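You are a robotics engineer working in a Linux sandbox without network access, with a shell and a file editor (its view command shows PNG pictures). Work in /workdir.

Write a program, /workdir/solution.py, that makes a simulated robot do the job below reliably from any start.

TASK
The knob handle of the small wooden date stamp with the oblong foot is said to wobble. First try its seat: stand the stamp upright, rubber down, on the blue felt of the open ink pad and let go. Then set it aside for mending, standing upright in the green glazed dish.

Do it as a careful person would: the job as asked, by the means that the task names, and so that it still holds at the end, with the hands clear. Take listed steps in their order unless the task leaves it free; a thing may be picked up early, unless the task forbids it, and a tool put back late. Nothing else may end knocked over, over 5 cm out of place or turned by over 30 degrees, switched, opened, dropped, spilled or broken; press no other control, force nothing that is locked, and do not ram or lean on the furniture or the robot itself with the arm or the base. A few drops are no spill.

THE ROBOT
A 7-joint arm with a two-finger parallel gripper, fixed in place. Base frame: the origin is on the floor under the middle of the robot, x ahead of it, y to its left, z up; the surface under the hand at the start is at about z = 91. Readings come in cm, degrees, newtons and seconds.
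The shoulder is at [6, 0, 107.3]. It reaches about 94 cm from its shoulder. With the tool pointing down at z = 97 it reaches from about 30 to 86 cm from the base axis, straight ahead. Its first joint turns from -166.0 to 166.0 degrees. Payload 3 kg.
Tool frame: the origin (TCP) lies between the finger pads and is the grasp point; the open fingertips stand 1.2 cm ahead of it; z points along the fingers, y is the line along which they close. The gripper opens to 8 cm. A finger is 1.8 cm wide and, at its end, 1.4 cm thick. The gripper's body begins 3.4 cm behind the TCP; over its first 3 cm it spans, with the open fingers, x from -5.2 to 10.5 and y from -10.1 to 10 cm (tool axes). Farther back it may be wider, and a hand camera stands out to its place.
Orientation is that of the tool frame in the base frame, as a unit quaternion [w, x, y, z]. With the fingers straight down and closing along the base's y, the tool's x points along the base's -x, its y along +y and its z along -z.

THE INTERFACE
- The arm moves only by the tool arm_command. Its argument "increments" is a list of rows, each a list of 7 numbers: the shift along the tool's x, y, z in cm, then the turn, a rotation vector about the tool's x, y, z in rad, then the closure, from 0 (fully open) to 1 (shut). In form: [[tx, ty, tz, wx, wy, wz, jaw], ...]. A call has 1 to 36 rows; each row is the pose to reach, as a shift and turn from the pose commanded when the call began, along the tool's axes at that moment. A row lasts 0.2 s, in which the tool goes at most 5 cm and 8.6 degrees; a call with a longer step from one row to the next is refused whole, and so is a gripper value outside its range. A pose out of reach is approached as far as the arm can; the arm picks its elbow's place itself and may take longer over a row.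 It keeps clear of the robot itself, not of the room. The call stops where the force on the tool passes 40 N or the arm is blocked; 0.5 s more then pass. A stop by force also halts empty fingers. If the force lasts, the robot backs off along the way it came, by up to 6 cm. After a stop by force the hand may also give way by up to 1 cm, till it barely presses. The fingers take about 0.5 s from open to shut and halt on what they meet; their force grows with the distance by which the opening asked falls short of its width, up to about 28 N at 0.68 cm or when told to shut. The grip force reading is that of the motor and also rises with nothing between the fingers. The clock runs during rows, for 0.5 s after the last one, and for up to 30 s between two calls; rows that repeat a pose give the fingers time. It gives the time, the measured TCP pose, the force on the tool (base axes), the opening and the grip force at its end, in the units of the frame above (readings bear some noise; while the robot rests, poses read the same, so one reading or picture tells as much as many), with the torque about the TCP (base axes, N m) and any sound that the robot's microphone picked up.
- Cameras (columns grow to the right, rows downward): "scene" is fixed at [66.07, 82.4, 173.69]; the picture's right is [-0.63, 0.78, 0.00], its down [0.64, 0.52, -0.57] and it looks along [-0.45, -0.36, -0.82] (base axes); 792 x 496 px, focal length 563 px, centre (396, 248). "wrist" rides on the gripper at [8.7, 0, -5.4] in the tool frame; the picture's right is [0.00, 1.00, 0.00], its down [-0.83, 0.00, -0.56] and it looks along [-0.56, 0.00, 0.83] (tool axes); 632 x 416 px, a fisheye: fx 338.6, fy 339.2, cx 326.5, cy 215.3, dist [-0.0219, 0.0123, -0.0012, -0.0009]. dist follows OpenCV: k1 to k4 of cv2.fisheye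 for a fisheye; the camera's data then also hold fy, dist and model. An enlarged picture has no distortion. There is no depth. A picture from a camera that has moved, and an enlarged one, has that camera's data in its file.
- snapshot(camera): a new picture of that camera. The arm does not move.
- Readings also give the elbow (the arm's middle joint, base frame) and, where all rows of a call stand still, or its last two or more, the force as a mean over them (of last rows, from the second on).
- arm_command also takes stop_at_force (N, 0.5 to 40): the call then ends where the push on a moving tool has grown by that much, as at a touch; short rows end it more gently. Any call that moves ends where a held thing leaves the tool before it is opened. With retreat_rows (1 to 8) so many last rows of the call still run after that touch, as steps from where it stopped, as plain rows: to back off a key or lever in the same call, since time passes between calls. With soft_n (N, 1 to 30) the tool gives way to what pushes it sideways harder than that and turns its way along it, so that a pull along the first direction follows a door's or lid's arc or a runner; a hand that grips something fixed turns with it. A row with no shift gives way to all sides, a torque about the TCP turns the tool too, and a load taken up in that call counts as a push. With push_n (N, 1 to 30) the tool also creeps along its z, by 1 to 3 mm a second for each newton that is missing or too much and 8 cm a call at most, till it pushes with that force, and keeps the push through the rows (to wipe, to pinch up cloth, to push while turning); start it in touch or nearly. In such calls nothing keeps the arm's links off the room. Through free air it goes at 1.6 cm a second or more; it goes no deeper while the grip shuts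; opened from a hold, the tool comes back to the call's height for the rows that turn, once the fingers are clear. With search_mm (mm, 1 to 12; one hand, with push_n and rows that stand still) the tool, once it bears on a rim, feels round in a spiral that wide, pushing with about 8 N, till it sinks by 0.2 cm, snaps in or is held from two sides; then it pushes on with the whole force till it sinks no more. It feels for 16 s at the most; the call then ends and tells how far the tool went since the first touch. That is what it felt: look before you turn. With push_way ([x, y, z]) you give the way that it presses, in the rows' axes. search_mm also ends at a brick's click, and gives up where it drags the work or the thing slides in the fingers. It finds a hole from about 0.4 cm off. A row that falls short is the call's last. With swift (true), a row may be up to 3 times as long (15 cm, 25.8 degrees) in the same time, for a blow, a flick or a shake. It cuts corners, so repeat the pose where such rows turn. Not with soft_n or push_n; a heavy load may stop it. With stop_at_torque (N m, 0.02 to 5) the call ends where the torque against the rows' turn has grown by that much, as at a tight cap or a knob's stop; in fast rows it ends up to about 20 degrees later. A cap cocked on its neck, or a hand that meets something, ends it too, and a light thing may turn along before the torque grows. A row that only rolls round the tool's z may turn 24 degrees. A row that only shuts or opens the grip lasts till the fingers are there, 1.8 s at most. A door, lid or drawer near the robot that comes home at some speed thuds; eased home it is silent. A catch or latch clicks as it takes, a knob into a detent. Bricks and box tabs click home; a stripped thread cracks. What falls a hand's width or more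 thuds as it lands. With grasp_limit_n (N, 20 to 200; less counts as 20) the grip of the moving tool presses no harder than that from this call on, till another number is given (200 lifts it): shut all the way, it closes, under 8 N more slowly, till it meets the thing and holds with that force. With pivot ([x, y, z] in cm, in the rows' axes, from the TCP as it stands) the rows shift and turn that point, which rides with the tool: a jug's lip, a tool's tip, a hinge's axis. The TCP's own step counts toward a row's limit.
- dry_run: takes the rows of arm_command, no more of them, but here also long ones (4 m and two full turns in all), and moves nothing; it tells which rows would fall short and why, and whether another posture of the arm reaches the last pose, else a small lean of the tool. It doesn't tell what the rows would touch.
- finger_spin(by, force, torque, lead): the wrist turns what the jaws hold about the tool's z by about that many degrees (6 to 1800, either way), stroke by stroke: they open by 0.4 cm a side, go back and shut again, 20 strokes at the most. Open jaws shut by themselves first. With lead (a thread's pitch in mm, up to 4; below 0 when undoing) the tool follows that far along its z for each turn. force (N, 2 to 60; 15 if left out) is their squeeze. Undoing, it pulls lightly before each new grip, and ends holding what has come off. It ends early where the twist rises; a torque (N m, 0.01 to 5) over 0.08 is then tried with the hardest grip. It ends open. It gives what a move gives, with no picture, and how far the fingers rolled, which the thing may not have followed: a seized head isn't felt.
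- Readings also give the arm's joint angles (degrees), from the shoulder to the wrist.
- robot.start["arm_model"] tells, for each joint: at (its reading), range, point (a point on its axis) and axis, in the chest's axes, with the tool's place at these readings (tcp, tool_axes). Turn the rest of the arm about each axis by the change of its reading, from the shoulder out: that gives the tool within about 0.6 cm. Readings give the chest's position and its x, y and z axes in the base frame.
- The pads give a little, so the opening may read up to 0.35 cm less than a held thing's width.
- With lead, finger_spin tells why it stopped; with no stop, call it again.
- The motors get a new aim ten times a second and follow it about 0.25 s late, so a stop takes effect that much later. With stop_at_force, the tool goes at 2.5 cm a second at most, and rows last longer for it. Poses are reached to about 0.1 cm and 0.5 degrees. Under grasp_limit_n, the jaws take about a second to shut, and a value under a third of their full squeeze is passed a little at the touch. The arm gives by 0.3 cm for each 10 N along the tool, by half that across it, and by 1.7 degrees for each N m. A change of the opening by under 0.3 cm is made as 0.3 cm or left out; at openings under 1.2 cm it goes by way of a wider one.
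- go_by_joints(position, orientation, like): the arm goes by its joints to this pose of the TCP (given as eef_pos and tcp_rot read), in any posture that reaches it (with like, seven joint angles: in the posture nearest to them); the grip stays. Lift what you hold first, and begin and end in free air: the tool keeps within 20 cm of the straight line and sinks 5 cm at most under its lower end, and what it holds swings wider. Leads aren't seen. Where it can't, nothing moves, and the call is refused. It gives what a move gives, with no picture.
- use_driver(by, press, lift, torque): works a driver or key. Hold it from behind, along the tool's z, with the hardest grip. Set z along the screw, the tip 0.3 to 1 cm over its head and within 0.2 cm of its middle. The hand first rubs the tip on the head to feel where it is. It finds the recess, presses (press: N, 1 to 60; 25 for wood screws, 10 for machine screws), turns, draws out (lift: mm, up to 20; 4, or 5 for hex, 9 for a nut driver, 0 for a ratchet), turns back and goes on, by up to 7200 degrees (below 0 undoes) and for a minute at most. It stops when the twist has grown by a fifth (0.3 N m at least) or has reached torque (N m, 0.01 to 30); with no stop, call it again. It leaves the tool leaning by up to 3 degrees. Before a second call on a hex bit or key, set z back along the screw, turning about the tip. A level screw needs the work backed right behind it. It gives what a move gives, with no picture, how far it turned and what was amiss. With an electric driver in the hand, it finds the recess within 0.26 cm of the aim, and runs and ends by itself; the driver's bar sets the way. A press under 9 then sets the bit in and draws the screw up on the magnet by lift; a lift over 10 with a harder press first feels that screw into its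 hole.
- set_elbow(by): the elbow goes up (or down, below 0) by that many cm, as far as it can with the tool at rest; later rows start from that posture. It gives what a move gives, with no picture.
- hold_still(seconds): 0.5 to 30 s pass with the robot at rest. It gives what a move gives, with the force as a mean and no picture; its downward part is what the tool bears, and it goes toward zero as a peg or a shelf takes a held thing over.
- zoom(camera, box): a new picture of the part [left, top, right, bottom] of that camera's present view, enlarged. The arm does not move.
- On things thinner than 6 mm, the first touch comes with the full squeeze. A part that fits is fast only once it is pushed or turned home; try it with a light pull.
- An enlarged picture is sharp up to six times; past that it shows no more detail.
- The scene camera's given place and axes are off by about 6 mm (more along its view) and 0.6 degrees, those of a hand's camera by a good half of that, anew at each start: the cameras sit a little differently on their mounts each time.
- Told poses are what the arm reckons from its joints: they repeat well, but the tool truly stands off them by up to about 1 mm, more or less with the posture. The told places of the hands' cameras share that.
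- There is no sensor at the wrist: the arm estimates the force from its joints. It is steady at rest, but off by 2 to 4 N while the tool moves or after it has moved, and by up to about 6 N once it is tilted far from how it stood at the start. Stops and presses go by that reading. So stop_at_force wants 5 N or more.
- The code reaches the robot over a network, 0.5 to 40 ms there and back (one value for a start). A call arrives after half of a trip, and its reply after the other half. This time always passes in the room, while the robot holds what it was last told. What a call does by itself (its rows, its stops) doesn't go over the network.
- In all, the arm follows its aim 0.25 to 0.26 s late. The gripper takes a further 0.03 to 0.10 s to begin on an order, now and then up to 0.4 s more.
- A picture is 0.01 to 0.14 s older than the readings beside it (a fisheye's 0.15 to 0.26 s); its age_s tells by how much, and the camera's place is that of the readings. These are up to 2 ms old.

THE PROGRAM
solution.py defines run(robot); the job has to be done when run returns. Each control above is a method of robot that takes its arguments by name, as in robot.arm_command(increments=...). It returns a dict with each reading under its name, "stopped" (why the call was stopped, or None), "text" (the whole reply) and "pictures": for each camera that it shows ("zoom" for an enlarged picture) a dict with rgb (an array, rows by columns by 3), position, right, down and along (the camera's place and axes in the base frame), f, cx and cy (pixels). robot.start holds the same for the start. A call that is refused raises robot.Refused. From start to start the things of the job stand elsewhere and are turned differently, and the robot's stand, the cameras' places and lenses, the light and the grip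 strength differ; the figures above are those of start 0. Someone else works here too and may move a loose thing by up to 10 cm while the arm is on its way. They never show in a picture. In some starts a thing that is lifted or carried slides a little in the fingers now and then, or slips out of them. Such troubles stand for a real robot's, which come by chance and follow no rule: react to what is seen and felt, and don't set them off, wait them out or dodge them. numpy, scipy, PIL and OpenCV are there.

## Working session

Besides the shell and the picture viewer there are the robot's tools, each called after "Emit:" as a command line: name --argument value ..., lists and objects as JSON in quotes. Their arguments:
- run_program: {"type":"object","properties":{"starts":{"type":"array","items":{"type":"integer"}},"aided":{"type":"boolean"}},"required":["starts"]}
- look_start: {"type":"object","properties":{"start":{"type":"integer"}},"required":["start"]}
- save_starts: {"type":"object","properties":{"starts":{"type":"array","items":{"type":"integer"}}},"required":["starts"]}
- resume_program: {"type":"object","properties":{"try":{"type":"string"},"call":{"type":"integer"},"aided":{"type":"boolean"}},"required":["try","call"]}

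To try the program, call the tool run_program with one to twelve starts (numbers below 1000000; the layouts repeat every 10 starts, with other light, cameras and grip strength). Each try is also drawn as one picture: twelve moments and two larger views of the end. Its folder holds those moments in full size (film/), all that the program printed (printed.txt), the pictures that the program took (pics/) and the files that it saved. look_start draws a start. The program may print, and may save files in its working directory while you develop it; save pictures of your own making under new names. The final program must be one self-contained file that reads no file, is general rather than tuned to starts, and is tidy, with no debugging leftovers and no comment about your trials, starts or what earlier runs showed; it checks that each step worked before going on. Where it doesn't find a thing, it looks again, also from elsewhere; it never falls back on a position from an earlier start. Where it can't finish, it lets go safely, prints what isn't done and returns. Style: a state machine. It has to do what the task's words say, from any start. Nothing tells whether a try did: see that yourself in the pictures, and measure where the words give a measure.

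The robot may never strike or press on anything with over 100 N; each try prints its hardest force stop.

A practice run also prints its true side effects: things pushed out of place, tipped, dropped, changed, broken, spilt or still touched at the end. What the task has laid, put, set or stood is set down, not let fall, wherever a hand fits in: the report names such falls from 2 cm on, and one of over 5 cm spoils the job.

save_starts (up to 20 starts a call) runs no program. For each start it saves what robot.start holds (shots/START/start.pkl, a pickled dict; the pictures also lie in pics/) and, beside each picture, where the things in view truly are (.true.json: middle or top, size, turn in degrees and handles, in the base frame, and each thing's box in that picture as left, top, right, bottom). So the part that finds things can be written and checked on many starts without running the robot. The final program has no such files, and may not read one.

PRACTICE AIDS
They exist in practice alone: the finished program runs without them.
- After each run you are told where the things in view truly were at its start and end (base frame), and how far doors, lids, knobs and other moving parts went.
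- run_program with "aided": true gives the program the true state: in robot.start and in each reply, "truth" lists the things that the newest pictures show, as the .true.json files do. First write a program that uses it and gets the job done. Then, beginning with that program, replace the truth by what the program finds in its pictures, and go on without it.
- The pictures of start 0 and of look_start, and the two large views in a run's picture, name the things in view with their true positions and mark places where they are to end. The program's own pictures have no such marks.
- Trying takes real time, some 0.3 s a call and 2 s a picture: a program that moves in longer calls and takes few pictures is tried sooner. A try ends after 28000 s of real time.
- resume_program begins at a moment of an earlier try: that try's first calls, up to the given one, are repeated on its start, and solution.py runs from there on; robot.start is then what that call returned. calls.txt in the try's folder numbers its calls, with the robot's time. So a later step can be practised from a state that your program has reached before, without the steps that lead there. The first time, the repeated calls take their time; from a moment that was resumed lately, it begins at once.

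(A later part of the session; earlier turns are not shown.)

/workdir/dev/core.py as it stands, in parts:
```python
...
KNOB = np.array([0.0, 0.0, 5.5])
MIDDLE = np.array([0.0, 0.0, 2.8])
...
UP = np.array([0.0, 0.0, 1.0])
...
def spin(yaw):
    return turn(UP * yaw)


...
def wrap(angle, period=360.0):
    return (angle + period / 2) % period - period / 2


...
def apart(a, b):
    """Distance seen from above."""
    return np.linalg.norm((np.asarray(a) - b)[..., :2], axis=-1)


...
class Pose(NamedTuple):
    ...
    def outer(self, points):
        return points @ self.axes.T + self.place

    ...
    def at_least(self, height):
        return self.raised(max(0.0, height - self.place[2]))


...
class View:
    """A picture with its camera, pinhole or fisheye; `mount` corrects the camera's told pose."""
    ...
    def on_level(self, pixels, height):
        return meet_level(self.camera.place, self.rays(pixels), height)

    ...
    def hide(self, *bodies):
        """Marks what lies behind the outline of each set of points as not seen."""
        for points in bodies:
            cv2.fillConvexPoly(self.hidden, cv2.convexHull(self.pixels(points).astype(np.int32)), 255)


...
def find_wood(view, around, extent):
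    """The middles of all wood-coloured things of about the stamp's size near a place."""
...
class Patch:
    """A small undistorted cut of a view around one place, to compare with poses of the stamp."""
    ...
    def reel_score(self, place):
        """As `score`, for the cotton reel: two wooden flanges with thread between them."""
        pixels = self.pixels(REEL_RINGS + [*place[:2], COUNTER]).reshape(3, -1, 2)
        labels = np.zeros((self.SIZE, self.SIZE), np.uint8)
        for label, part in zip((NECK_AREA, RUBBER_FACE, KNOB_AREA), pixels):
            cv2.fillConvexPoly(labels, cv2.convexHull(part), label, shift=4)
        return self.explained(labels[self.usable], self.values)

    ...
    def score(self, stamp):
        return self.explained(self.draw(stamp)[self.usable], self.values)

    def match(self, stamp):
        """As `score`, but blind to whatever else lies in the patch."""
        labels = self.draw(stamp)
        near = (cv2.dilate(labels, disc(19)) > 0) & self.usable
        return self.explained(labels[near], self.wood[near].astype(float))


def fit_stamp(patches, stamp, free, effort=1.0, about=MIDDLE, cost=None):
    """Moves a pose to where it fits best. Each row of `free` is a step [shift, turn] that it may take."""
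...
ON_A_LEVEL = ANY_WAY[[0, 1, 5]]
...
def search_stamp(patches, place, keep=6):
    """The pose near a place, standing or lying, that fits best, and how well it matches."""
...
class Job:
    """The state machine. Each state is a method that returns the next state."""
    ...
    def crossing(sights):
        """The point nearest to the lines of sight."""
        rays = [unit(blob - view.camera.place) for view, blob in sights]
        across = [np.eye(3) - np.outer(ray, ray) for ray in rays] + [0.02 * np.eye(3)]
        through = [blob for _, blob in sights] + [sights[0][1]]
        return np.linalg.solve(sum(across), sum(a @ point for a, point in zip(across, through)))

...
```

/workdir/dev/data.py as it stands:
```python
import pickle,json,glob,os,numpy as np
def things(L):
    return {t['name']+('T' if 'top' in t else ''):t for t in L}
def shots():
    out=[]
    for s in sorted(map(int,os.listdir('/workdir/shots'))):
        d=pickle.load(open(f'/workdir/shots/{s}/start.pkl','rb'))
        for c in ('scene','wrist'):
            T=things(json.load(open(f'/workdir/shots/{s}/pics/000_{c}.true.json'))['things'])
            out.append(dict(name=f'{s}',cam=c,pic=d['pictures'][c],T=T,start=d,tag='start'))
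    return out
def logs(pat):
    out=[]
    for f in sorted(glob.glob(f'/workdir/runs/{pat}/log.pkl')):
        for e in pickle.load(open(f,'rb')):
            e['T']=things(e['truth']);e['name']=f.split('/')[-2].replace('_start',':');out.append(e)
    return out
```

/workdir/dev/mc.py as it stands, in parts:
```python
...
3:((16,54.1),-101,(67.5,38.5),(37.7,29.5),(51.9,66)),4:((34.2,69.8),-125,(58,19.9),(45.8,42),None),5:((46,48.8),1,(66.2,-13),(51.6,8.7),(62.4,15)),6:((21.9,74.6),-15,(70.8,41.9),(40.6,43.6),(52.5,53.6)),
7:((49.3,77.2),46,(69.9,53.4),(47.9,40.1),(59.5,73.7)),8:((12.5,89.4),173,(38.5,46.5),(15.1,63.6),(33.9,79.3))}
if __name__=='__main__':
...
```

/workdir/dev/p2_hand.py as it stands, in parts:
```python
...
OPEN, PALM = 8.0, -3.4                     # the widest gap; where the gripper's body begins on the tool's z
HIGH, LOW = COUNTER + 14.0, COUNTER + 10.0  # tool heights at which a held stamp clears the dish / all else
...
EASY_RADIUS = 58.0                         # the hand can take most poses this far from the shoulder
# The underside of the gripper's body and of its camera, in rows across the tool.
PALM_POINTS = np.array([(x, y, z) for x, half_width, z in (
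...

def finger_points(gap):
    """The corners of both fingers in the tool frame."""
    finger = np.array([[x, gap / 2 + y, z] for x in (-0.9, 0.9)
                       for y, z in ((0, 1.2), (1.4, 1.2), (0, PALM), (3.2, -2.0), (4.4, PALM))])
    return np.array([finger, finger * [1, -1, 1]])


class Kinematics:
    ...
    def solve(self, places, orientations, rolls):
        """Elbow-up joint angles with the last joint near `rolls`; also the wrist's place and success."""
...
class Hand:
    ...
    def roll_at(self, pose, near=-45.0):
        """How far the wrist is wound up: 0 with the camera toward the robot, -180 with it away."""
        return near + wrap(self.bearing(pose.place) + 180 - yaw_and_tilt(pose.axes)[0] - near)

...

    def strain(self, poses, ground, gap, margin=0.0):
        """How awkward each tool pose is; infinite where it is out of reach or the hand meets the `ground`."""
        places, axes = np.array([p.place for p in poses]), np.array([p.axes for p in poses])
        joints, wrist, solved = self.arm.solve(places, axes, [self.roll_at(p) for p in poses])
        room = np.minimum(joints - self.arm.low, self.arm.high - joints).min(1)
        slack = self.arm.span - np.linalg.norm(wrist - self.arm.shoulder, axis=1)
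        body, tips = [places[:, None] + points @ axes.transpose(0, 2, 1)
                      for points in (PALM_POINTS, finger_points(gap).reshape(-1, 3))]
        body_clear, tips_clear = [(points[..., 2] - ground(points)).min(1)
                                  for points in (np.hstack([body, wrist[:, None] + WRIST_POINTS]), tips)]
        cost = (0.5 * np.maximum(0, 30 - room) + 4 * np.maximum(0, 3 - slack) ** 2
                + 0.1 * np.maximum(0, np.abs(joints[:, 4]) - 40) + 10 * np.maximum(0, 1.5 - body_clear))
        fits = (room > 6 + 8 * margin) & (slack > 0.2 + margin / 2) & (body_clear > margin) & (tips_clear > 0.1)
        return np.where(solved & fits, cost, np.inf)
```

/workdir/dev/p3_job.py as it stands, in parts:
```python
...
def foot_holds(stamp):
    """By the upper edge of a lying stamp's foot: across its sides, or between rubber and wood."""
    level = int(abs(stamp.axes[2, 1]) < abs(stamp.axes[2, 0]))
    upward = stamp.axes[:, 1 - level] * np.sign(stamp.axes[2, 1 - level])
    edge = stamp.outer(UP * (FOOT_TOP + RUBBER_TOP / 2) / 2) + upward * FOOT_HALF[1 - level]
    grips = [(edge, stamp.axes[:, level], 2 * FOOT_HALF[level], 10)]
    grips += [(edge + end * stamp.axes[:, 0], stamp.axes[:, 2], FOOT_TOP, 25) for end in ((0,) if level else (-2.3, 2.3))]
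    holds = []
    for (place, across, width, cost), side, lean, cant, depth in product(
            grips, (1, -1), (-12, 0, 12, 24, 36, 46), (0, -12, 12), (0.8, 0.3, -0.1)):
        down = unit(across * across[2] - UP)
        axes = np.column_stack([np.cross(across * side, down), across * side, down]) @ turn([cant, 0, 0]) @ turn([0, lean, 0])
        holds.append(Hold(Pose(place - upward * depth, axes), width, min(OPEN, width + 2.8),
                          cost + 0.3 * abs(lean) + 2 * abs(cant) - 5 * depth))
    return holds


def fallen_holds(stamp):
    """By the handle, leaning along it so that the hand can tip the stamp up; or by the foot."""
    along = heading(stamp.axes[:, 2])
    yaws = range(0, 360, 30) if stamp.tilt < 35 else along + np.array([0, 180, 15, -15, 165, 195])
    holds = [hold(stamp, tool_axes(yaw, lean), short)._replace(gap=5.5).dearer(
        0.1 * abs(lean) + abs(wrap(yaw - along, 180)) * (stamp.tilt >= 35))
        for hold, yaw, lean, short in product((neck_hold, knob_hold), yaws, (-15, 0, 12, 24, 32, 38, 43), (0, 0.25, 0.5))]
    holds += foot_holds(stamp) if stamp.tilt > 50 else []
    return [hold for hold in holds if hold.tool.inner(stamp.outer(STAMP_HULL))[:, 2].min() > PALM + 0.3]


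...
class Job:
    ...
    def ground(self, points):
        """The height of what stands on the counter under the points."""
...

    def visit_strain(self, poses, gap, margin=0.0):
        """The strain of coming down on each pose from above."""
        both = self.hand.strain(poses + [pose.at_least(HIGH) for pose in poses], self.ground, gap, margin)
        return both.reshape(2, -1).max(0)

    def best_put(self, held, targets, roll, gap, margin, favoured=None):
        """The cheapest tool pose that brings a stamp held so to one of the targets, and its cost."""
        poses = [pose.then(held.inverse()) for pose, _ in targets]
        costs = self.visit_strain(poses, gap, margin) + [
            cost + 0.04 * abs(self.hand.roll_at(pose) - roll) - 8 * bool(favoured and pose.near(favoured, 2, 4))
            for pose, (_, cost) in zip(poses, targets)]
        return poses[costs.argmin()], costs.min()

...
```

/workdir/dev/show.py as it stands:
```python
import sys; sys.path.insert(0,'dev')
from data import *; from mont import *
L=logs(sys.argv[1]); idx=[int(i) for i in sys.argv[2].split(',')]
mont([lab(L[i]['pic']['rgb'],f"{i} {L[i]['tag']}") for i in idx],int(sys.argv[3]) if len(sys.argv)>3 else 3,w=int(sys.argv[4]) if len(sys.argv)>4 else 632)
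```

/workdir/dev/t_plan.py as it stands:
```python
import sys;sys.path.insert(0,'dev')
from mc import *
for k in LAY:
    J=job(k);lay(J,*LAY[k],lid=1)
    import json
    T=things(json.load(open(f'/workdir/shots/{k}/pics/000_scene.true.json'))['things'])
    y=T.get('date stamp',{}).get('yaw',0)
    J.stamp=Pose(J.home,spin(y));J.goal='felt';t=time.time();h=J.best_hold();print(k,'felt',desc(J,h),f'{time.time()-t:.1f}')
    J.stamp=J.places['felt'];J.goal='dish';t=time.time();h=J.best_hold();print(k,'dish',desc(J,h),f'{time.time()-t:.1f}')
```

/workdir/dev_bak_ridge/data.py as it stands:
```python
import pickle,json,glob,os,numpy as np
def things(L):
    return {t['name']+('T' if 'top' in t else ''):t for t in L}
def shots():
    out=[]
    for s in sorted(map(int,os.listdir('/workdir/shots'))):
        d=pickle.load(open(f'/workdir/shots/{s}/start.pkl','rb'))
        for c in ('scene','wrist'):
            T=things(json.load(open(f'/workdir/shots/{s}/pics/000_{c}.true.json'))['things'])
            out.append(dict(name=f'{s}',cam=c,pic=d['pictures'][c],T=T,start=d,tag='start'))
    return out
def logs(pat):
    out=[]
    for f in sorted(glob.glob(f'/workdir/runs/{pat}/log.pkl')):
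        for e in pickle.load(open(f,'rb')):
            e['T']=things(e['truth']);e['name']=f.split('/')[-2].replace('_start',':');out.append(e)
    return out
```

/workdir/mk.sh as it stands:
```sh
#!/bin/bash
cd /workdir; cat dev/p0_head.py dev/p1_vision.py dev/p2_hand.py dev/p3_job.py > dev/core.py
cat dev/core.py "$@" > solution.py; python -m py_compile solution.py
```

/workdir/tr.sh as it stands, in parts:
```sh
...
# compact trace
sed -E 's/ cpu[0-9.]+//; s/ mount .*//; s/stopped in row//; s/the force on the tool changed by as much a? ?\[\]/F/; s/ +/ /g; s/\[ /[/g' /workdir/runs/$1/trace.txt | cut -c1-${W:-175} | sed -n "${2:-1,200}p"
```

```bash
cd /workdir && python - <<'E'
p='dev/p2_hand.py';s=open(p).read()
a=s.index("# The underside of the gripper");b=s.index("def finger_points")
s=s[:a]+'''MOST_TILT = 66.0                           # of the tool from the vertical, so that the wrist stays off things
# The gripper's body and its camera, in rows across the tool.
PALM_POINTS = np.array([(x, y, z) for x, half_width, z in (
    (-3.5, 10, -9), (-5.2, 5, -7), (-5.2, 5, -4.2), (-3, 10, -4.7), (-1.5, 10, PALM), (1.5, 10, PALM), (3, 10, -4.7),
    (5.5, 7, -4.2), (8, 7, -4.2), (10.5, 7, -5), (10.5, 7, -8)) for y in np.linspace(-half_width, half_width, 11)])
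# The last link as balls along the tool's z, and the lower half of a ball.
LINK_POINTS = np.outer((-11, -16, -21, -26), UP)
BALL = np.array([-UP] + [spin(yaw) @ [0.7, 0, -0.7] for yaw in range(0, 360, 60)]
                + [spin(yaw) @ [1, 0, -0.2] for yaw in range(30, 360, 60)])


'''+s[b:]
a=s.index("    def strain(")
s=s[:a]+'''    def strain(self, poses, ground, gap, margin=0.0):
        """How awkward each tool pose is; infinite where it is out of reach or the arm meets the `ground`."""
        def clearance(points):
            return (points[..., 2] - ground(points)).reshape(len(points), -1).min(1)

        def placed(points):
            return places[:, None] + points @ axes.transpose(0, 2, 1)

        strains = np.full(len(poses), np.inf)
        places, axes = np.array([p.place for p in poses]), np.array([p.axes for p in poses])
        tilt = np.degrees(np.arccos(np.clip(-axes[:, 2, 2], -1, 1)))
        clear = np.minimum(clearance(placed(PALM_POINTS)), clearance(placed(LINK_POINTS)[:, :, None] + 5.5 * BALL))
        free = np.flatnonzero((tilt < MOST_TILT + 4 - 10 * margin - 4) & (clear > margin)
                              & (clearance(placed(finger_points(gap).reshape(-1, 3))) > 0.1))
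        if len(free):
            joints, wrist, solved = self.arm.solve(places[free], axes[free], [self.roll_at(poses[i]) for i in free])
            room = np.minimum(joints - self.arm.low, self.arm.high - joints).min(1)
            slack = self.arm.span - np.linalg.norm(wrist - self.arm.shoulder, axis=1)
            clear = np.minimum(clear[free], clearance(wrist[:, None] + 7.5 * BALL))
            cost = (0.5 * np.maximum(0, 30 - room) + 4 * np.maximum(0, 3 - slack) ** 2 + 10 * np.maximum(0, 1.5 - clear)
                    + 0.1 * np.maximum(0, np.abs(joints[:, 4]) - 40) + 0.5 * np.maximum(0, tilt[free] - 50))
            fits = solved & (room > 6 + 8 * margin) & (slack > 0.2 + margin / 2) & (clear > margin)
            strains[free[fits]] = cost[fits]
        return strains
'''
s=s.replace("MOST_TILT + 4 - 10 * margin - 4","MOST_TILT - 10 * margin")
open(p,'w').write(s)
p='dev/p3_job.py';s=open(p).read()
s=s.replace("(-15, 0, 12, 24, 32, 38, 43), (0, 0.25, 0.5))]","(-30, -24, -15, 0, 15, 30, 38, 43), (0, 0.25, 0.5))]")
s=s.replace("(-12, 0, 12, 24, 36, 46), (0, -12, 12)","(-26, -12, 0, 12, 24, 36, 46), (0, -12, 12)")
a=s.index("    def visit_strain");b=s.index("    def best_put")
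s=s[:a]+'''    def visit_strain(self, poses, gap, margin=0.0):
        """The strain of coming down on each pose from above."""
        strains = self.hand.strain(poses, self.ground, gap, margin)
        free = np.flatnonzero(np.isfinite(strains))
        if len(free):
            above = self.hand.strain([poses[i].at_least(HIGH) for i in free], self.ground, gap, margin)
            strains[free] = np.maximum(strains[free], above)
        return strains

'''+s[b:]
open(p,'w').write(s)
E
./mk.sh dev/dbg.py; sed -i 's/^7:((49.3/9:((16,83),91,(55.6,41),(18.7,39.1),(32,60.2)),7:((49.3/' dev/mc.py; python dev/t_plan.py; (for i in 1 2 3 4; do OMP_NUM_THREADS=1 python dev/mc.py $i 100 v > /tmp/mc$i.txt & done; wait; cat /tmp/mc?.txt | cut -c1-170); nproc; python dev/show.py 016_start22 8,9 2 632
```

```text
0 felt w1.75 z94.9 lean[0. 0.] roll80 -> [ 2.  72.4 96.3] lean[0. 0.] roll-13 tilt0 c4 0.5
0 dish w1.75 z96.3 lean[0. 0.] roll83 -> [57.4 41.7 95.6] lean[0. 0.] roll79 tilt0 c0 0.5
1 felt w1.75 z94.9 lean[0. 0.] roll89 -> [ 0.2 69.4 96.3] lean[0. 0.] roll93 tilt0 c2 0.4
1 dish w1.75 z96.3 lean[0. 0.] roll85 -> [56.2 35.7 95.6] lean[0. 0.] roll85 tilt0 c0 0.5
2 felt w1.75 z94.7 lean[-0. 35.] roll-5 -> [49.6 75.9 96.1] lean[ 0. 35.] roll-176 tilt0 c7 2.8
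2 dish w1.75 z96.1 lean[-0. 31.] roll-180 -> [73.8  53.2  95.39] lean[-0. 31.] roll-172 tilt0 c11 0.6
3 felt w1.75 z94.9 lean[0. 0.] roll3 -> [16.  54.1 96.3] lean[0. 0.] roll81 tilt0 c3 0.6
3 dish w1.75 z96.3 lean[0. 0.] roll30 -> [67.5 38.5 95.6] lean[0. 0.] roll32 tilt0 c0 0.5
4 felt w1.75 z94.9 lean[0. 0.] roll17 -> [34.2 69.8 96.3] lean[0. 0.] roll79 tilt0 c3 0.5
4 dish w1.75 z96.3 lean[0. 0.] roll18 -> [58.  19.9 95.6] lean[0. 0.] roll21 tilt0 c0 0.5
5 felt w1.75 z94.9 lean[0. 0.] roll41 -> [46.  48.8 96.3] lean[0. 0.] roll16 tilt0 c1 0.5
5 dish w1.75 z96.3 lean[0. 0.] roll41 -> [ 66.2 -13.   95.6] lean[0. 0.] roll38 tilt0 c0 0.5
6 felt w1.75 z94.9 lean[0. 0.] roll22 -> [21.9 74.6 96.3] lean[0. 0.] roll86 tilt0 c6 1.0
6 dish w1.75 z96.3 lean[ 0. 12.] roll-102 -> [70.73 41.94 95.62] lean[ 0. 12.] roll-117 tilt0 c1 1.5
9 felt w1.75 z94.9 lean[ 0. 20.] roll62 -> [15.98 82.92 96.26] lean[-0. 20.] roll-171 tilt0 c12 2.1
9 dish w1.75 z96.3 lean[-0. 20.] roll-177 -> [55.53 40.96 95.55] lean[ 0. 20.] roll-170 tilt0 c2 0.4
7 felt w1.75 z94.7 lean[ 0. 39.] roll-116 -> [49.3 77.2 96.1] lean[ 0. 39.] roll-173 tilt0 c3 3.5
7 dish w1.75 z96.1 lean[-0. 35.] roll-179 -> [69.9 53.4 95.4] lean[ 0. 35.] roll-170 tilt0 c14 0.6
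8 felt w1.75 z94.7 lean[-0. 39.] roll-158 -> [12.5 89.4 96.1] lean[ 0. 39.] roll-176 tilt0 c8 3.6
8 dish w1.75 z96.1 lean[-0. 35.] roll-174 -> [38.5 46.5 95.4] lean[ 0. 35.] roll-175 tilt0 c16 0.5
5 counter tilt91 r60 dishd47 head-4 w1.75 z92.7 lean[ -0. -24.] roll-176 -> [51.51 29.2  94.86] lean[-0. 54.] roll-76 tilt13 c15 11s
2 counter tilt91 r56 dishd33 head84 w1.75 z92.7 lean[ 0. 43.] roll-83 -> [43.97 43.89 95.09] lean[  0. -35.] roll-85 tilt13 c7 8s
3 dish tilt113 r66 dishd7 head149 w3.0 z97.7 lean[  0. -26.] roll29 -> [38.37 47.58 94.59] lean[-0. 60.] roll32 tilt27 c30 11s
1 counter tilt113 r50 dishd23 head-116 w1.75 z93.6 lean[ 0. 43.] roll115 -> [32.96 49.05 95.74] lean[ -0. -43.] roll-100 tilt27 c27 17s
8 counter tilt91 r72 dishd33 head2 w1.75 z92.5 lean[0. 0.] roll-2 -> [17.23 62.48 92.48] lean[-0. -0.] roll36 tilt91 c105 48s
8 counter tilt91 r72 dishd23 head139 w1.75 z92.7 lean[  0. -24.] roll41 -> [17.02 62.24 94.86] lean[-0. 54.] roll71 tilt13 c15 4s
9 counter tilt91 r46 dishd37 head63 w1.75 z92.7 lean[-0. 43.] roll-62 -> [17.58 56.7  95.09] lean[ -0. -35.] roll-59 tilt13 c11 5s
7 0
2 counter tilt91 r52 dishd40 head9 w1.75 z92.7 lean[-0. 43.] roll-9 -> [42.11 45.71 95.09] lean[  0. -35.] roll6 tilt13 c11 8s
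6 counter tilt91 r69 dishd41 head-87 w1.75 z92.7 lean[  0. -24.] roll-93 -> [36.08 51.07 94.86] lean[ 0. 54.] roll-78 tilt13 c12 7s
6 counter tilt91 r63 dishd36 head-177 w1.75 z92.7 lean[  0. -24.] roll-3 -> [37.65 48.58 94.86] lean[-0. 54.] roll34 tilt13 c11 5s
4 counter tilt113 r56 dishd24 head-95 w3.0 z96.2 lean[  0. -26.] roll-84 -> [44.83 44.6  94.18] lean[-0. 60.] roll-61 tilt27 c28 20s
2 dish tilt113 r84 dishd7 head80 w1.85 z96.9 lean[-11.  24.] roll-176 -> [44.43 43.18 96.21] lean[-11.  24.] roll-166 tilt113 c107 2s
2 counter tilt113 r89 dishd16 head98 w1.85 z97.0 lean[-25.  34.] roll-196 -> [43.83 43.44 97.03] lean[-25.  34.] roll-115 tilt113 c110 1s
7 counter tilt91 r67 dishd19 head-131 w1.85 z93.2 lean[-1. -0.] roll43 -> [45.03 39.63 93.21] lean[-1. -0.] roll-2 tilt91 c105 21s
7 counter tilt91 r67 dishd29 head-171 w1.75 z92.7 lean[  0. -24.] roll-10 -> [47.9  40.15 94.86] lean[-0. 54.] roll-44 tilt13 c13 3s
7 counter tilt0 r78 dishd14 head-49 w1.75 z94.9 lean[-0. 20.] roll-121 -> [69.83 53.36 95.55] lean[-0. 20.] roll-170 tilt0 c4 1s
6 counter tilt91 r55 dishd29 head-145 w1.75 z92.7 lean[  0. -24.] roll-35 -> [41.53 45.99 94.86] lean[-0. 54.] roll-31 tilt13 c9 4s
3 counter tilt91 r43 dishd34 head-137 w1.75 z92.7 lean[  0. -24.] roll-44 -> [41.59 45.67 94.86] lean[ 0. 54.] roll-40 tilt13 c11 5s
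4 counter tilt113 r59 dishd33 head48 w1.75 z93.2 lean[ 0. 43.] roll-48 -> [44.63 44.4  95.37] lean[ -0. -43.] roll-94 tilt27 c24 10s
6 pad tilt113 r83 dishd61 head-55 w3.0 z97.7 lean[-0. 36.] roll-125 -> [33.85 53.75 96.21] lean[ 0. 36.] roll-100 tilt113 c108 7s
8 counter tilt0 r67 dishd36 head-87 w1.75 z94.7 lean[-0. 43.] roll-103 -> [12.5  89.4  96.09] lean[ 0. 43.] roll-171 tilt0 c4 7s
14 0
0 counter tilt91 r71 dishd53 head-19 w1.75 z92.7 lean[  0. -15.] roll-161 -> [27.93 52.89 94.69] lean[ 0. 63.] roll-58 tilt13 c27 14s
6 dish tilt113 r80 dishd7 head68 w3.0 z96.9 lean[  0. -12.] roll-72 -> [45.37 42.53 96.21] lean[ -0. -12.] roll-38 tilt113 c107 10s
5 pad tilt0 r66 dishd70 head-54 w1.75 z96.4 lean[0. 0.] roll44 -> [46.  48.8 96.3] lean[0. 0.] roll70 tilt0 c1 1s
6 counter tilt91 r64 dishd19 head139 w1.75 z92.7 lean[  0. -24.] roll41 -> [40.07 48.43 94.86] lean[-0. 54.] roll52 tilt13 c12 3s
6 counter tilt113 r51 dishd33 head-79 w1.75 z93.3 lean[ -0. -30.] roll-101 -> [41.59 45.76 95.18] lean[-0. 56.] roll-59 tilt27 c20 14s
2 dish tilt91 r90 dishd5 head-61 None 0s
6 counter tilt113 r66 dishd18 head27 w3.0 z96.7 lean[-12. -26.] roll-204 -> [42.6  44.87 94.41] lean[-1. 60.] roll-89 tilt27 c33 18s
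3 counter tilt113 r40 dishd38 head89 w1.75 z93.2 lean[-0. 43.] roll-89 -> [41.35 45.81 95.37] lean[ -0. -43.] roll-89 tilt27 c25 10s
6 counter tilt91 r69 dishd48 head167 w1.75 z92.7 lean[  0. -24.] roll13 -> [36.16 51.05 94.86] lean[-0. 54.] roll42 tilt13 c13 4s
0 counter tilt91 r62 dishd41 head30 w1.75 z92.9 lean[ -0. -24.] roll-195 -> [23.38 55.32 95.31] lean[17. 52.] roll-64 tilt13 c16 30s
10 1
9 dish tilt91 r71 dishd7 head160 w6.0 z94.8 lean[0. 0.] roll20 -> [31.73 46.09 94.11] lean[-0.  0.] roll82 tilt91 c113 7s
1 counter tilt91 r60 dishd34 head61 w1.75 z92.7 lean[-0. 43.] roll-60 -> [28.39 51.79 95.09] lean[ -0. -35.] roll-83 tilt13 c9 7s
9 dish tilt91 r61 dishd3 head49 w6.0 z94.8 lean[0. 0.] roll-50 -> [21.66 55.41 94.11] lean[0. 0.] roll-53 tilt91 c108 9s
5 counter tilt113 r60 dishd47 head138 w1.75 z93.3 lean[ -0. -30.] roll42 -> [52.49 27.45 95.18] lean[ 0. 56.] roll39 tilt27 c20 10s
2 dish tilt91 r88 dishd8 head-143 None 0s
8 counter tilt91 r76 dishd32 head-57 w1.75 z92.5 lean[0. 0.] roll56 -> [17.31 62.36 92.48] lean[-0.  0.] roll59 tilt91 c104 30s
0 counter tilt91 r55 dishd30 head-127 w1.75 z92.7 lean[  0. -24.] roll-53 -> [27.97 52.85 94.86] lean[ 0. 54.] roll-51 tilt13 c9 4s
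5 counter tilt91 r51 dishd26 head-77 w1.75 z92.7 lean[ -0. -24.] roll-104 -> [54.3  22.52 94.86] lean[-0. 54.] roll-71 tilt13 c13 4s
5 counter tilt91 r43 dishd25 head118 w1.75 z92.7 lean[ -0. -24.] roll63 -> [53.51  8.4  94.86] lean[-0. 54.] roll65 tilt13 c14 8s
3 counter tilt113 r64 dishd19 head70 w1.75 z93.2 lean[ 0. 43.] roll-69 -> [41.32 45.75 95.37] lean[ -0. -43.] roll-104 tilt27 c24 11s
6 counter tilt91 r68 dishd36 head-46 w1.75 z93.0 lean[ -0. -15.] roll-135 -> [35.98 51.33 94.81] lean[ 0. 63.] roll-55 tilt13 c22 16s
11 1
2
```

View /workdir/dev/a.png

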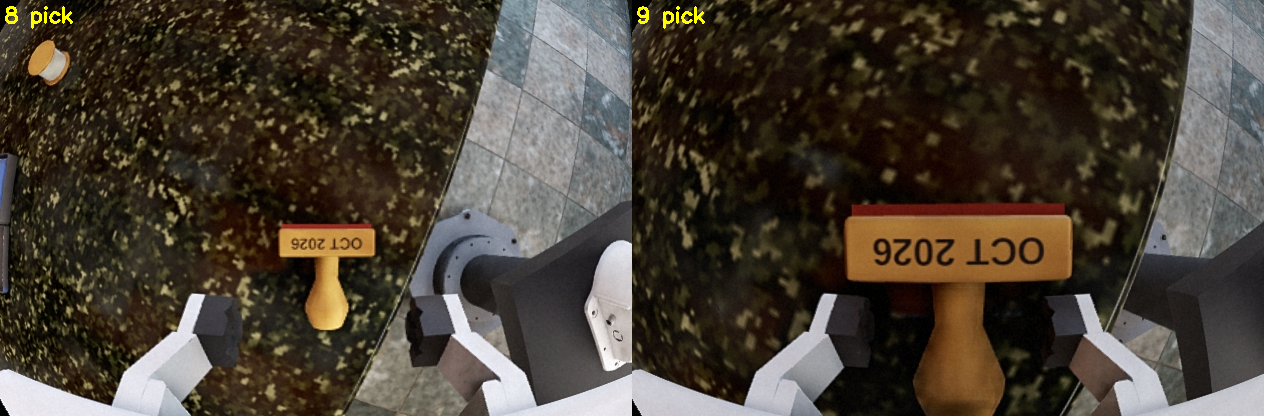

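```bash
cd /workdir && sed -n 28,42p runs/016_start22/calls.txt; python - <<'E'
import sys;sys.path.insert(0,'dev')
from core import *
from data import *
np.set_printoptions(precision=2,suppress=True,linewidth=200)
for k,e in enumerate(logs('01[56]*')):
    if e['tag']=='pick' and e['cam']=='wrist':
        v=View(e['pic'],Pose(*e['mount'])) if e['mount'] else View(e['pic'])
        P=Pose(*e['pose']);v.hide(*P.outer(finger_points(e['gap'])));st=Pose(*e['stamp'])
        p=Patch(v,st.outer(MIDDLE));s=fit_stamp([p],st,ON_A_LEVEL,.6)[0]
        m,d=p.match(s),apart(s.outer(KNOB),st.outer(KNOB))
        if m<.7 or d>.35: print(e['name'],f"z{P.place[2]:.0f} tilt{st.tilt:.0f} {m:.2f} {d:.2f} dyaw{wrap(s.yaw-st.yaw):.0f}")
E
```

```text
28 46.0 s hold_still
29 46.0 s snapshot
30 47.7 s snapshot
31 54.7 s arm_command
32 57.3 s go_by_joints
33 58.2 s arm_command
34 58.2 s snapshot
35 59.6 s arm_command
36 62.3 s arm_command
37 62.3 s snapshot
38 63.5 s arm_command
39 64.6 s arm_command
40 66.5 s arm_command
41 67.6 s arm_command
42 68.6 s arm_command
015:11 z96 tilt0 0.87 0.35 dyaw2
015:9 z96 tilt0 0.82 0.35 dyaw-2
```

```bash
cd /workdir && grep -n "t2[4-9][0-9] \|t3[0-6][0-9] \|fit" runs/011_start15/trace.txt | sed -E 's/ cpu[0-9.]+//; s/ mount .*//; s/ +/ /g; s/err\[[^]]*\] //' | awk -F: '$1>55 && $1<110' | cut -c1-150; cat dev/t_insp.py
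```

```text
56:survey->INSPECT c207 t267 pic60 counter dyaw-47 tilt111/113 true[50.7, 39.3, 93.2] felt0.4 dish0.1 gap7.99 z112.9 lean-0 q[ 42 1 -4 109 0 70 -68]
57: fit [61.46 17.06 90. ] n2 tilt34 match0.67
58:inspect->SURVEY c214 t275 pic62 counter dyaw-47 tilt111/113 true[50.7, 39.3, 93.2] gap7.99 z112.9 lean-0 q[ 14 12 -2 94 0 74 -153]
59:survey->SURVEY c219 t282 pic64 counter dyaw-47 tilt111/113 true[50.7, 39.3, 93.2] felt0.2 dish0.1 gap7.99 z118.8 lean0 q[ 33 21 15 74 -6 86 -147]
60:survey->INSPECT c220 t282 pic65 counter dyaw-47 tilt111/113 true[50.7, 39.3, 93.2] felt0.2 dish0.1 gap7.99 z118.8 lean0 q[ 33 21 15 74 -6 86 -147]
61: fit [49.66 37.85 92.44] n2 tilt38 match0.46
62:inspect->SURVEY c227 t289 pic67 counter dyaw-47 tilt111/113 true[50.7, 39.3, 93.2] gap7.99 z112.9 lean-0 q[ 28 1 10 108 0 70 -67]
63:survey->INSPECT c228 t289 pic68 counter dyaw-47 tilt111/113 true[50.7, 39.3, 93.2] felt0.2 dish0.1 gap7.99 z112.9 lean-0 q[ 28 1 10 108 0 70 -67]
64: fit [60.64 16.94 89.91] n2 tilt37 match0.67
65:inspect->SURVEY c235 t298 pic70 counter dyaw-47 tilt111/113 true[50.7, 39.3, 93.2] gap7.99 z112.9 lean0 q[ 10 12 3 94 -1 74 -152]
66:survey->SURVEY c239 t302 pic72 counter dyaw-47 tilt111/113 true[50.7, 39.3, 93.2] felt0.1 dish0.1 gap7.99 z118.8 lean-0 q[ 79 22 3 71 -1 87 -158]
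67:survey->SURVEY c243 t306 pic74 counter dyaw-47 tilt111/113 true[50.7, 39.3, 93.2] felt0.1 dish0.4 gap7.99 z118.8 lean-0 q[ 11 21 -1 72 0 86 -154]
68:survey->INSPECT c244 t306 pic75 counter dyaw-47 tilt111/113 true[50.7, 39.3, 93.2] felt0.1 dish0.4 gap7.99 z118.8 lean-0 q[ 11 21 -1 72 0 86 -154]
69:inspect->INSPECT c248 t310 pic76 counter dyaw-47 tilt111/113 true[50.7, 39.3, 93.2] gap7.99 z107.7 lean0 q[ 12 35 0 68 0 77 -153]
70:inspect->SURVEY c253 t315 pic77 counter dyaw-47 tilt111/113 true[50.7, 39.3, 93.2] gap7.99 z107.7 lean-0 q[ 17 40 1 59 -1 81 -88]
71:survey->SURVEY c258 t320 pic79 counter dyaw-47 tilt111/113 true[50.7, 39.3, 93.2] felt0.1 dish0.3 gap7.99 z118.9 lean0 q[-25 1 -4 100 0 79 -90]
72:survey->INSPECT c259 t320 pic80 counter dyaw-47 tilt111/113 true[50.7, 39.3, 93.2] felt0.1 dish0.3 gap7.99 z118.9 lean0 q[-25 1 -4 100 0 79 -90]
73:inspect->INSPECT c263 t326 pic81 counter dyaw-47 tilt111/113 true[50.7, 39.3, 93.2] gap7.99 z107.7 lean-0 q[-13 27 13 81 -6 73 -88]
74:inspect->SURVEY c267 t330 pic82 counter dyaw-47 tilt111/113 true[50.7, 39.3, 93.2] gap7.99 z107.8 lean0 q[-30 -3 -1 121 0 62 -91]
75:survey->INSPECT c268 t330 pic83 counter dyaw-47 tilt111/113 true[50.7, 39.3, 93.2] felt0.1 dish0.3 gap7.99 z107.8 lean0 q[-30 -3 -1 121 0 62 -91]
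82:inspect->SURVEY c273 t336 pic84 counter dyaw-47 tilt111/113 true[50.7, 39.3, 93.2] gap7.99 z107.7 lean-0 q[103 -46 1 158 1 68 -92]
83:survey->SURVEY c277 t341 pic86 counter dyaw-47 tilt111/113 true[50.7, 39.3, 93.2] felt0.1 dish0.1 gap7.99 z118.8 lean-0 q[ -4 29 -1 61 0 90 -34]
84:survey->INSPECT c278 t341 pic87 counter dyaw-47 tilt111/113 true[50.7, 39.3, 93.2] felt0.1 dish0.1 gap7.99 z118.8 lean-0 q[ -4 29 -1 61 0 90 -34]
85: fit [62.53 18.25 90.82] n2 tilt46 match0.69
86:inspect->SURVEY c285 t349 pic89 counter dyaw-47 tilt111/113 true[50.7, 39.3, 93.2] gap7.99 z112.9 lean0 q[ 8 9 3 98 0 73 -124]
87:survey->INSPECT c286 t349 pic90 counter dyaw-47 tilt111/113 true[50.7, 39.3, 93.2] felt0.1 dish0.1 gap7.99 z112.9 lean0 q[ 8 9 3 98 0 73 -124]
88: fit [49.72 40.22 91.32] n2 tilt18 match0.57
89: fit [53.63 37.81 94.37] n3 tilt111 match0.86
90:inspect->PICK c296 t363 pic93 counter dyaw3 tilt111/113 true[50.7, 39.3, 93.2] gap7.99 z109.5 lean-0 q[ 42 4 3 110 0 66 60]
95: fit [56.25 39.76 92.26] n2 tilt88 match0.83
96: fit [56.15 39.77 92.27] n3 tilt86 match0.83
104: fit [51.13 30.28 91.12] n2 tilt1 match0.88
import sys,time;sys.path.insert(0,'dev')
from core import *
from data import *;from mont import *
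np.set_printoptions(precision=2,suppress=True,linewidth=200)
L=logs(sys.argv[1]);n=0
for i in range(len(L)-2):
    a,b,c=L[i:i+3]
    if not(a['tag']==b['tag']=='inspect' and c['tag']!='inspect' and a['name']==b['name']):continue
    if a['name']=='008:8' and n>16 and i%7: continue
    n+=1
    m=c['mount'] and Pose(*c['mount']);V=[View(e['pic'],m) if m else View(e['pic']) for e in (a,b)]
    aim=V[1].on_level(V[1].centre+[0,-30],93.8)
    views=[(v,min(find_wood(v,aim,16),key=lambda x:apart(x,aim))) for v in V]
    P=[Patch(v,bl) for v,bl in views];st,mt=search_stamp(P,Job.crossing(views))
    t=b['T'].get('date stamp');err=t and st.outer(UP*3.5)-t['centre']
    print(i,a['name'],f"tilt{st.tilt:.0f}/{t and t['tilt']}",err,np.array([p.match(st) for p in P]),f"score {np.mean([p.score(st) for p in P]):.2f}",is_reel(P,st))
```

```bash
cd /workdir && cat > dev/mkset.py <<'E'
import sys,time;sys.path.insert(0,'dev')
from core import *
from data import *
import glob,pickle
out=[]
for f in sorted(glob.glob('runs/0[01]*/log.pkl')):
    n=f.split('/')[1]
    if n<'009': continue
    try: L=logs(n)
    except Exception as e: continue
    i=0
    while i<len(L)-1:
        a,b=L[i:i+2]
        if not(a['tag']==b['tag']=='inspect'): i+=1;continue
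        m=b['mount'] and Pose(*b['mount']);V=[View(e['pic'],m) if m else View(e['pic']) for e in (a,b)]
        for v,e in zip(V,(a,b)): v.hide(*Pose(*e['pose']).outer(finger_points(e['gap'])))
        aims=[v.on_level(v.centre+[0,-30],93.8) for v in V]
        B=[find_wood(v,aims[1],8) for v in V]
        if apart(*aims)>5 or not all(B) or np.linalg.norm(V[0].camera.place-V[1].camera.place)<8: i+=1;continue
        S=[(v,min(bl,key=lambda x:apart(x,aims[1]))) for v,bl in zip(V,B)]
        c=Job.crossing(S);t=b['T'].get('date stamp')
        kind='other'
        if t and apart(t['centre'],c)<4: kind='up' if t['tilt']<10 else 'side' if t['tilt']<100 else 'end'
        r=b['T'].get('wick reel')
        if r and apart(r['centre'],c)<3: kind='reel'
        out.append(dict(name=f'{n}:{i}',kind=kind,patches=[Patch(v,x) for v,x in S],place=c,t=t))
        i+=2
pickle.dump(out,open('dev/set.pkl','wb'))
import collections;print(collections.Counter(o['kind'] for o in out))
E
python dev/mkset.py
cat > dev/t_set.py <<'E'
import sys,time,pickle;sys.path.insert(0,'dev')
from core import *
np.set_printoptions(precision=2,suppress=True,linewidth=200)
S=pickle.load(open('dev/set.pkl','rb'));n=0
def reel(P,place):
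    start=place[:2]
    return -minimize(lambda p:-np.mean([q.reel_score(p) for q in P]),start,method="Nelder-Mead",options={"initial_simplex":start+np.eye(3,2,-1),"xatol":.05,"fatol":1e-3}).fun
for k,o in enumerate(S):
    if o['kind'] not in sys.argv[1].split(',') or (o['kind']=='up' and k%6): continue
    P,t=o['patches'],o['t'];t0=time.time();st,m=search_stamp(P,o['place'],keep=8);t0=time.time()-t0
    e=''
    if o['kind'] in('up','side','end'): e=f"true{t['tilt']} err{np.linalg.norm(st.outer(UP*3.5)-t['centre']):.1f} knob{np.linalg.norm(st.outer(UP*5.2)-t['handles'][0]):.1f} crossing-centre{o['place']-t['centre']}"
    print(o['name'],o['kind'],f"tilt{st.tilt:.0f} match{m:.2f} score{np.mean([p.score(st) for p in P]):.2f} reel{reel(P,o['place']):.2f} {t0:.1f}s",e)
E
python dev/t_set.py end,reel,other,side
```

```text
Counter({'up': 127, 'side': 24, 'reel': 11, 'end': 10, 'other': 1})
009_start10:20 side tilt91 match0.86 score0.66 reel0.20 0.7s true91 err0.2 knob0.2 crossing-centre[0.45 0.47 1.24]
009_start11:22 end tilt105 match0.86 score0.62 reel0.25 0.8s true106 err0.2 knob0.2 crossing-centre[ 0.09 -0.01  0.63]
009_start11:28 side tilt90 match0.84 score0.68 reel0.19 0.7s true91 err0.3 knob0.2 crossing-centre[-0.04 -0.46  0.93]
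009_start12:17 reel tilt50 match0.74 score0.56 reel0.62 0.7s 
009_start12:24 reel tilt53 match0.75 score0.54 reel0.61 0.8s 
009_start7:18 reel tilt30 match0.61 score0.53 reel0.68 0.7s 
009_start7:33 reel tilt53 match0.64 score0.54 reel0.68 0.7s 
009_start7:51 reel tilt27 match0.59 score0.54 reel0.68 0.7s 
009_start7:82 reel tilt26 match0.59 score0.54 reel0.69 0.7s 
011_start11:10 other tilt65 match-1.07 score0.04 reel-0.11 0.5s 
011_start11:13 side tilt88 match0.84 score0.66 reel0.14 0.8s true91 err0.2 knob0.4 crossing-centre[-0.22 -0.49  0.93]
011_start11:20 side tilt87 match0.83 score0.70 reel0.11 0.7s true91 err0.3 knob0.4 crossing-centre[-0.09 -0.55  1.16]
011_start11:26 side tilt88 match0.83 score0.68 reel0.11 0.7s true91 err0.2 knob0.2 crossing-centre[-0.17 -0.55  1.02]
011_start11:32 side tilt89 match0.83 score0.67 reel0.12 0.7s true91 err0.1 knob0.2 crossing-centre[-0.24 -0.59  1.12]
011_start11:40 side tilt88 match0.84 score0.69 reel0.10 0.7s true91 err0.1 knob0.2 crossing-centre[0.2  0.73 1.04]
011_start11:46 side tilt91 match0.83 score0.70 reel0.18 0.6s true91 err0.1 knob0.1 crossing-centre[0.07 0.72 1.  ]
011_start11:53 side tilt87 match0.83 score0.67 reel0.22 0.7s true91 err0.1 knob0.2 crossing-centre[-0.07 -0.62  0.95]
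011_start11:59 side tilt89 match0.82 score0.70 reel0.17 0.7s true91 err0.1 knob0.2 crossing-centre[ 0.07 -0.68  1.06]
011_start11:68 end tilt18 match0.57 score0.43 reel0.31 0.7s true113 err1.1 knob3.9 crossing-centre[ 0.11 -0.22  1.66]
011_start11:76 end tilt114 match0.83 score0.63 reel0.04 0.6s true113 err0.1 knob0.1 crossing-centre[-0.03  0.35  0.89]
011_start11:85 side tilt90 match0.82 score0.67 reel0.02 0.7s true91 err0.1 knob0.1 crossing-centre[-0.68 -0.17  0.89]
011_start15:27 side tilt88 match0.85 score0.70 reel0.23 0.7s true91 err0.1 knob0.2 crossing-centre[0.39 0.55 0.96]
011_start15:44 end tilt110 match0.84 score0.66 reel0.15 0.6s true115 err0.2 knob0.1 crossing-centre[-0.37 -0.3   1.38]
011_start15:50 end tilt111 match0.84 score0.65 reel0.14 0.7s true115 err0.2 knob0.1 crossing-centre[-0.45 -0.32  1.2 ]
011_start15:57 end tilt44 match0.47 score0.40 reel0.39 0.8s true113 err1.1 knob2.9 crossing-centre[-0.42  0.15  1.29]
011_start15:60 reel tilt35 match0.68 score0.61 reel0.68 0.7s 
011_start15:65 end tilt43 match0.47 score0.41 reel0.39 0.8s true113 err1.1 knob2.8 crossing-centre[-0.44  0.17  1.25]
011_start15:68 reel tilt35 match0.67 score0.60 reel0.67 0.7s 
011_start15:87 reel tilt43 match0.69 score0.59 reel0.66 0.7s 
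011_start15:90 end tilt17 match0.57 score0.48 reel0.38 0.7s true113 err1.6 knob4.3 crossing-centre[-0.24 -0.09  1.31]
011_start15:97 side tilt87 match0.83 score0.67 reel0.11 0.7s true91 err0.1 knob0.2 crossing-centre[-0.14 -0.77  1.07]
016_start20:4 side tilt87 match0.80 score0.68 reel0.22 0.8s true91 err0.5 knob0.5 crossing-centre[-0.51 -0.15  0.98]
016_start21:4 reel tilt14 match0.60 score0.53 reel0.49 0.7s 
016_start21:6 side tilt95 match0.70 score0.68 reel0.28 0.7s true95 err0.9 knob0.9 crossing-centre[0.71 1.07 0.46]
016_start22:4 side tilt86 match0.78 score0.65 reel0.19 0.8s true91 err1.1 knob0.9 crossing-centre[ 0.65 -0.1  -0.07]
016_start22:10 side tilt89 match0.85 score0.68 reel0.24 0.8s true91 err0.3 knob0.1 crossing-centre[ 0.62 -0.21  0.84]
016_start23:4 side tilt84 match0.68 score0.65 reel0.25 0.6s true94 err0.7 knob1.0 crossing-centre[0.74 0.46 1.54]
016_start24:4 side tilt98 match0.79 score0.73 reel0.26 0.7s true91 err0.4 knob0.4 crossing-centre[0.43 0.09 0.94]
016_start25:4 reel tilt37 match0.63 score0.53 reel0.64 0.8s 
016_start25:6 side tilt89 match0.85 score0.73 reel0.24 0.7s true91 err0.1 knob0.2 crossing-centre[0.75 0.17 1.05]
016_start26:4 side tilt95 match0.76 score0.72 reel0.23 0.7s true91 err0.3 knob0.3 crossing-centre[-0.37  0.44  0.76]
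016_start27:4 side tilt90 match0.83 score0.67 reel0.14 0.7s true91 err0.5 knob0.4 crossing-centre[0.28 0.78 0.57]
016_start28:4 side tilt94 match0.73 score0.63 reel0.16 0.7s true91 err0.8 knob0.8 crossing-centre[-0.17 -0.99  0.82]
016_start28:29 end tilt48 match0.49 score0.39 reel0.33 0.7s true113 err1.6 knob2.4 crossing-centre[-0.7  -0.22  1.27]
016_start28:31 end tilt115 match0.84 score0.71 reel0.18 0.7s true113 err0.2 knob0.1 crossing-centre[ 0.22 -0.24  0.95]
016_start29:4 side tilt89 match0.88 score0.79 reel0.24 0.7s true91 err0.7 knob0.6 crossing-centre[-0.42  0.59  0.26]
```

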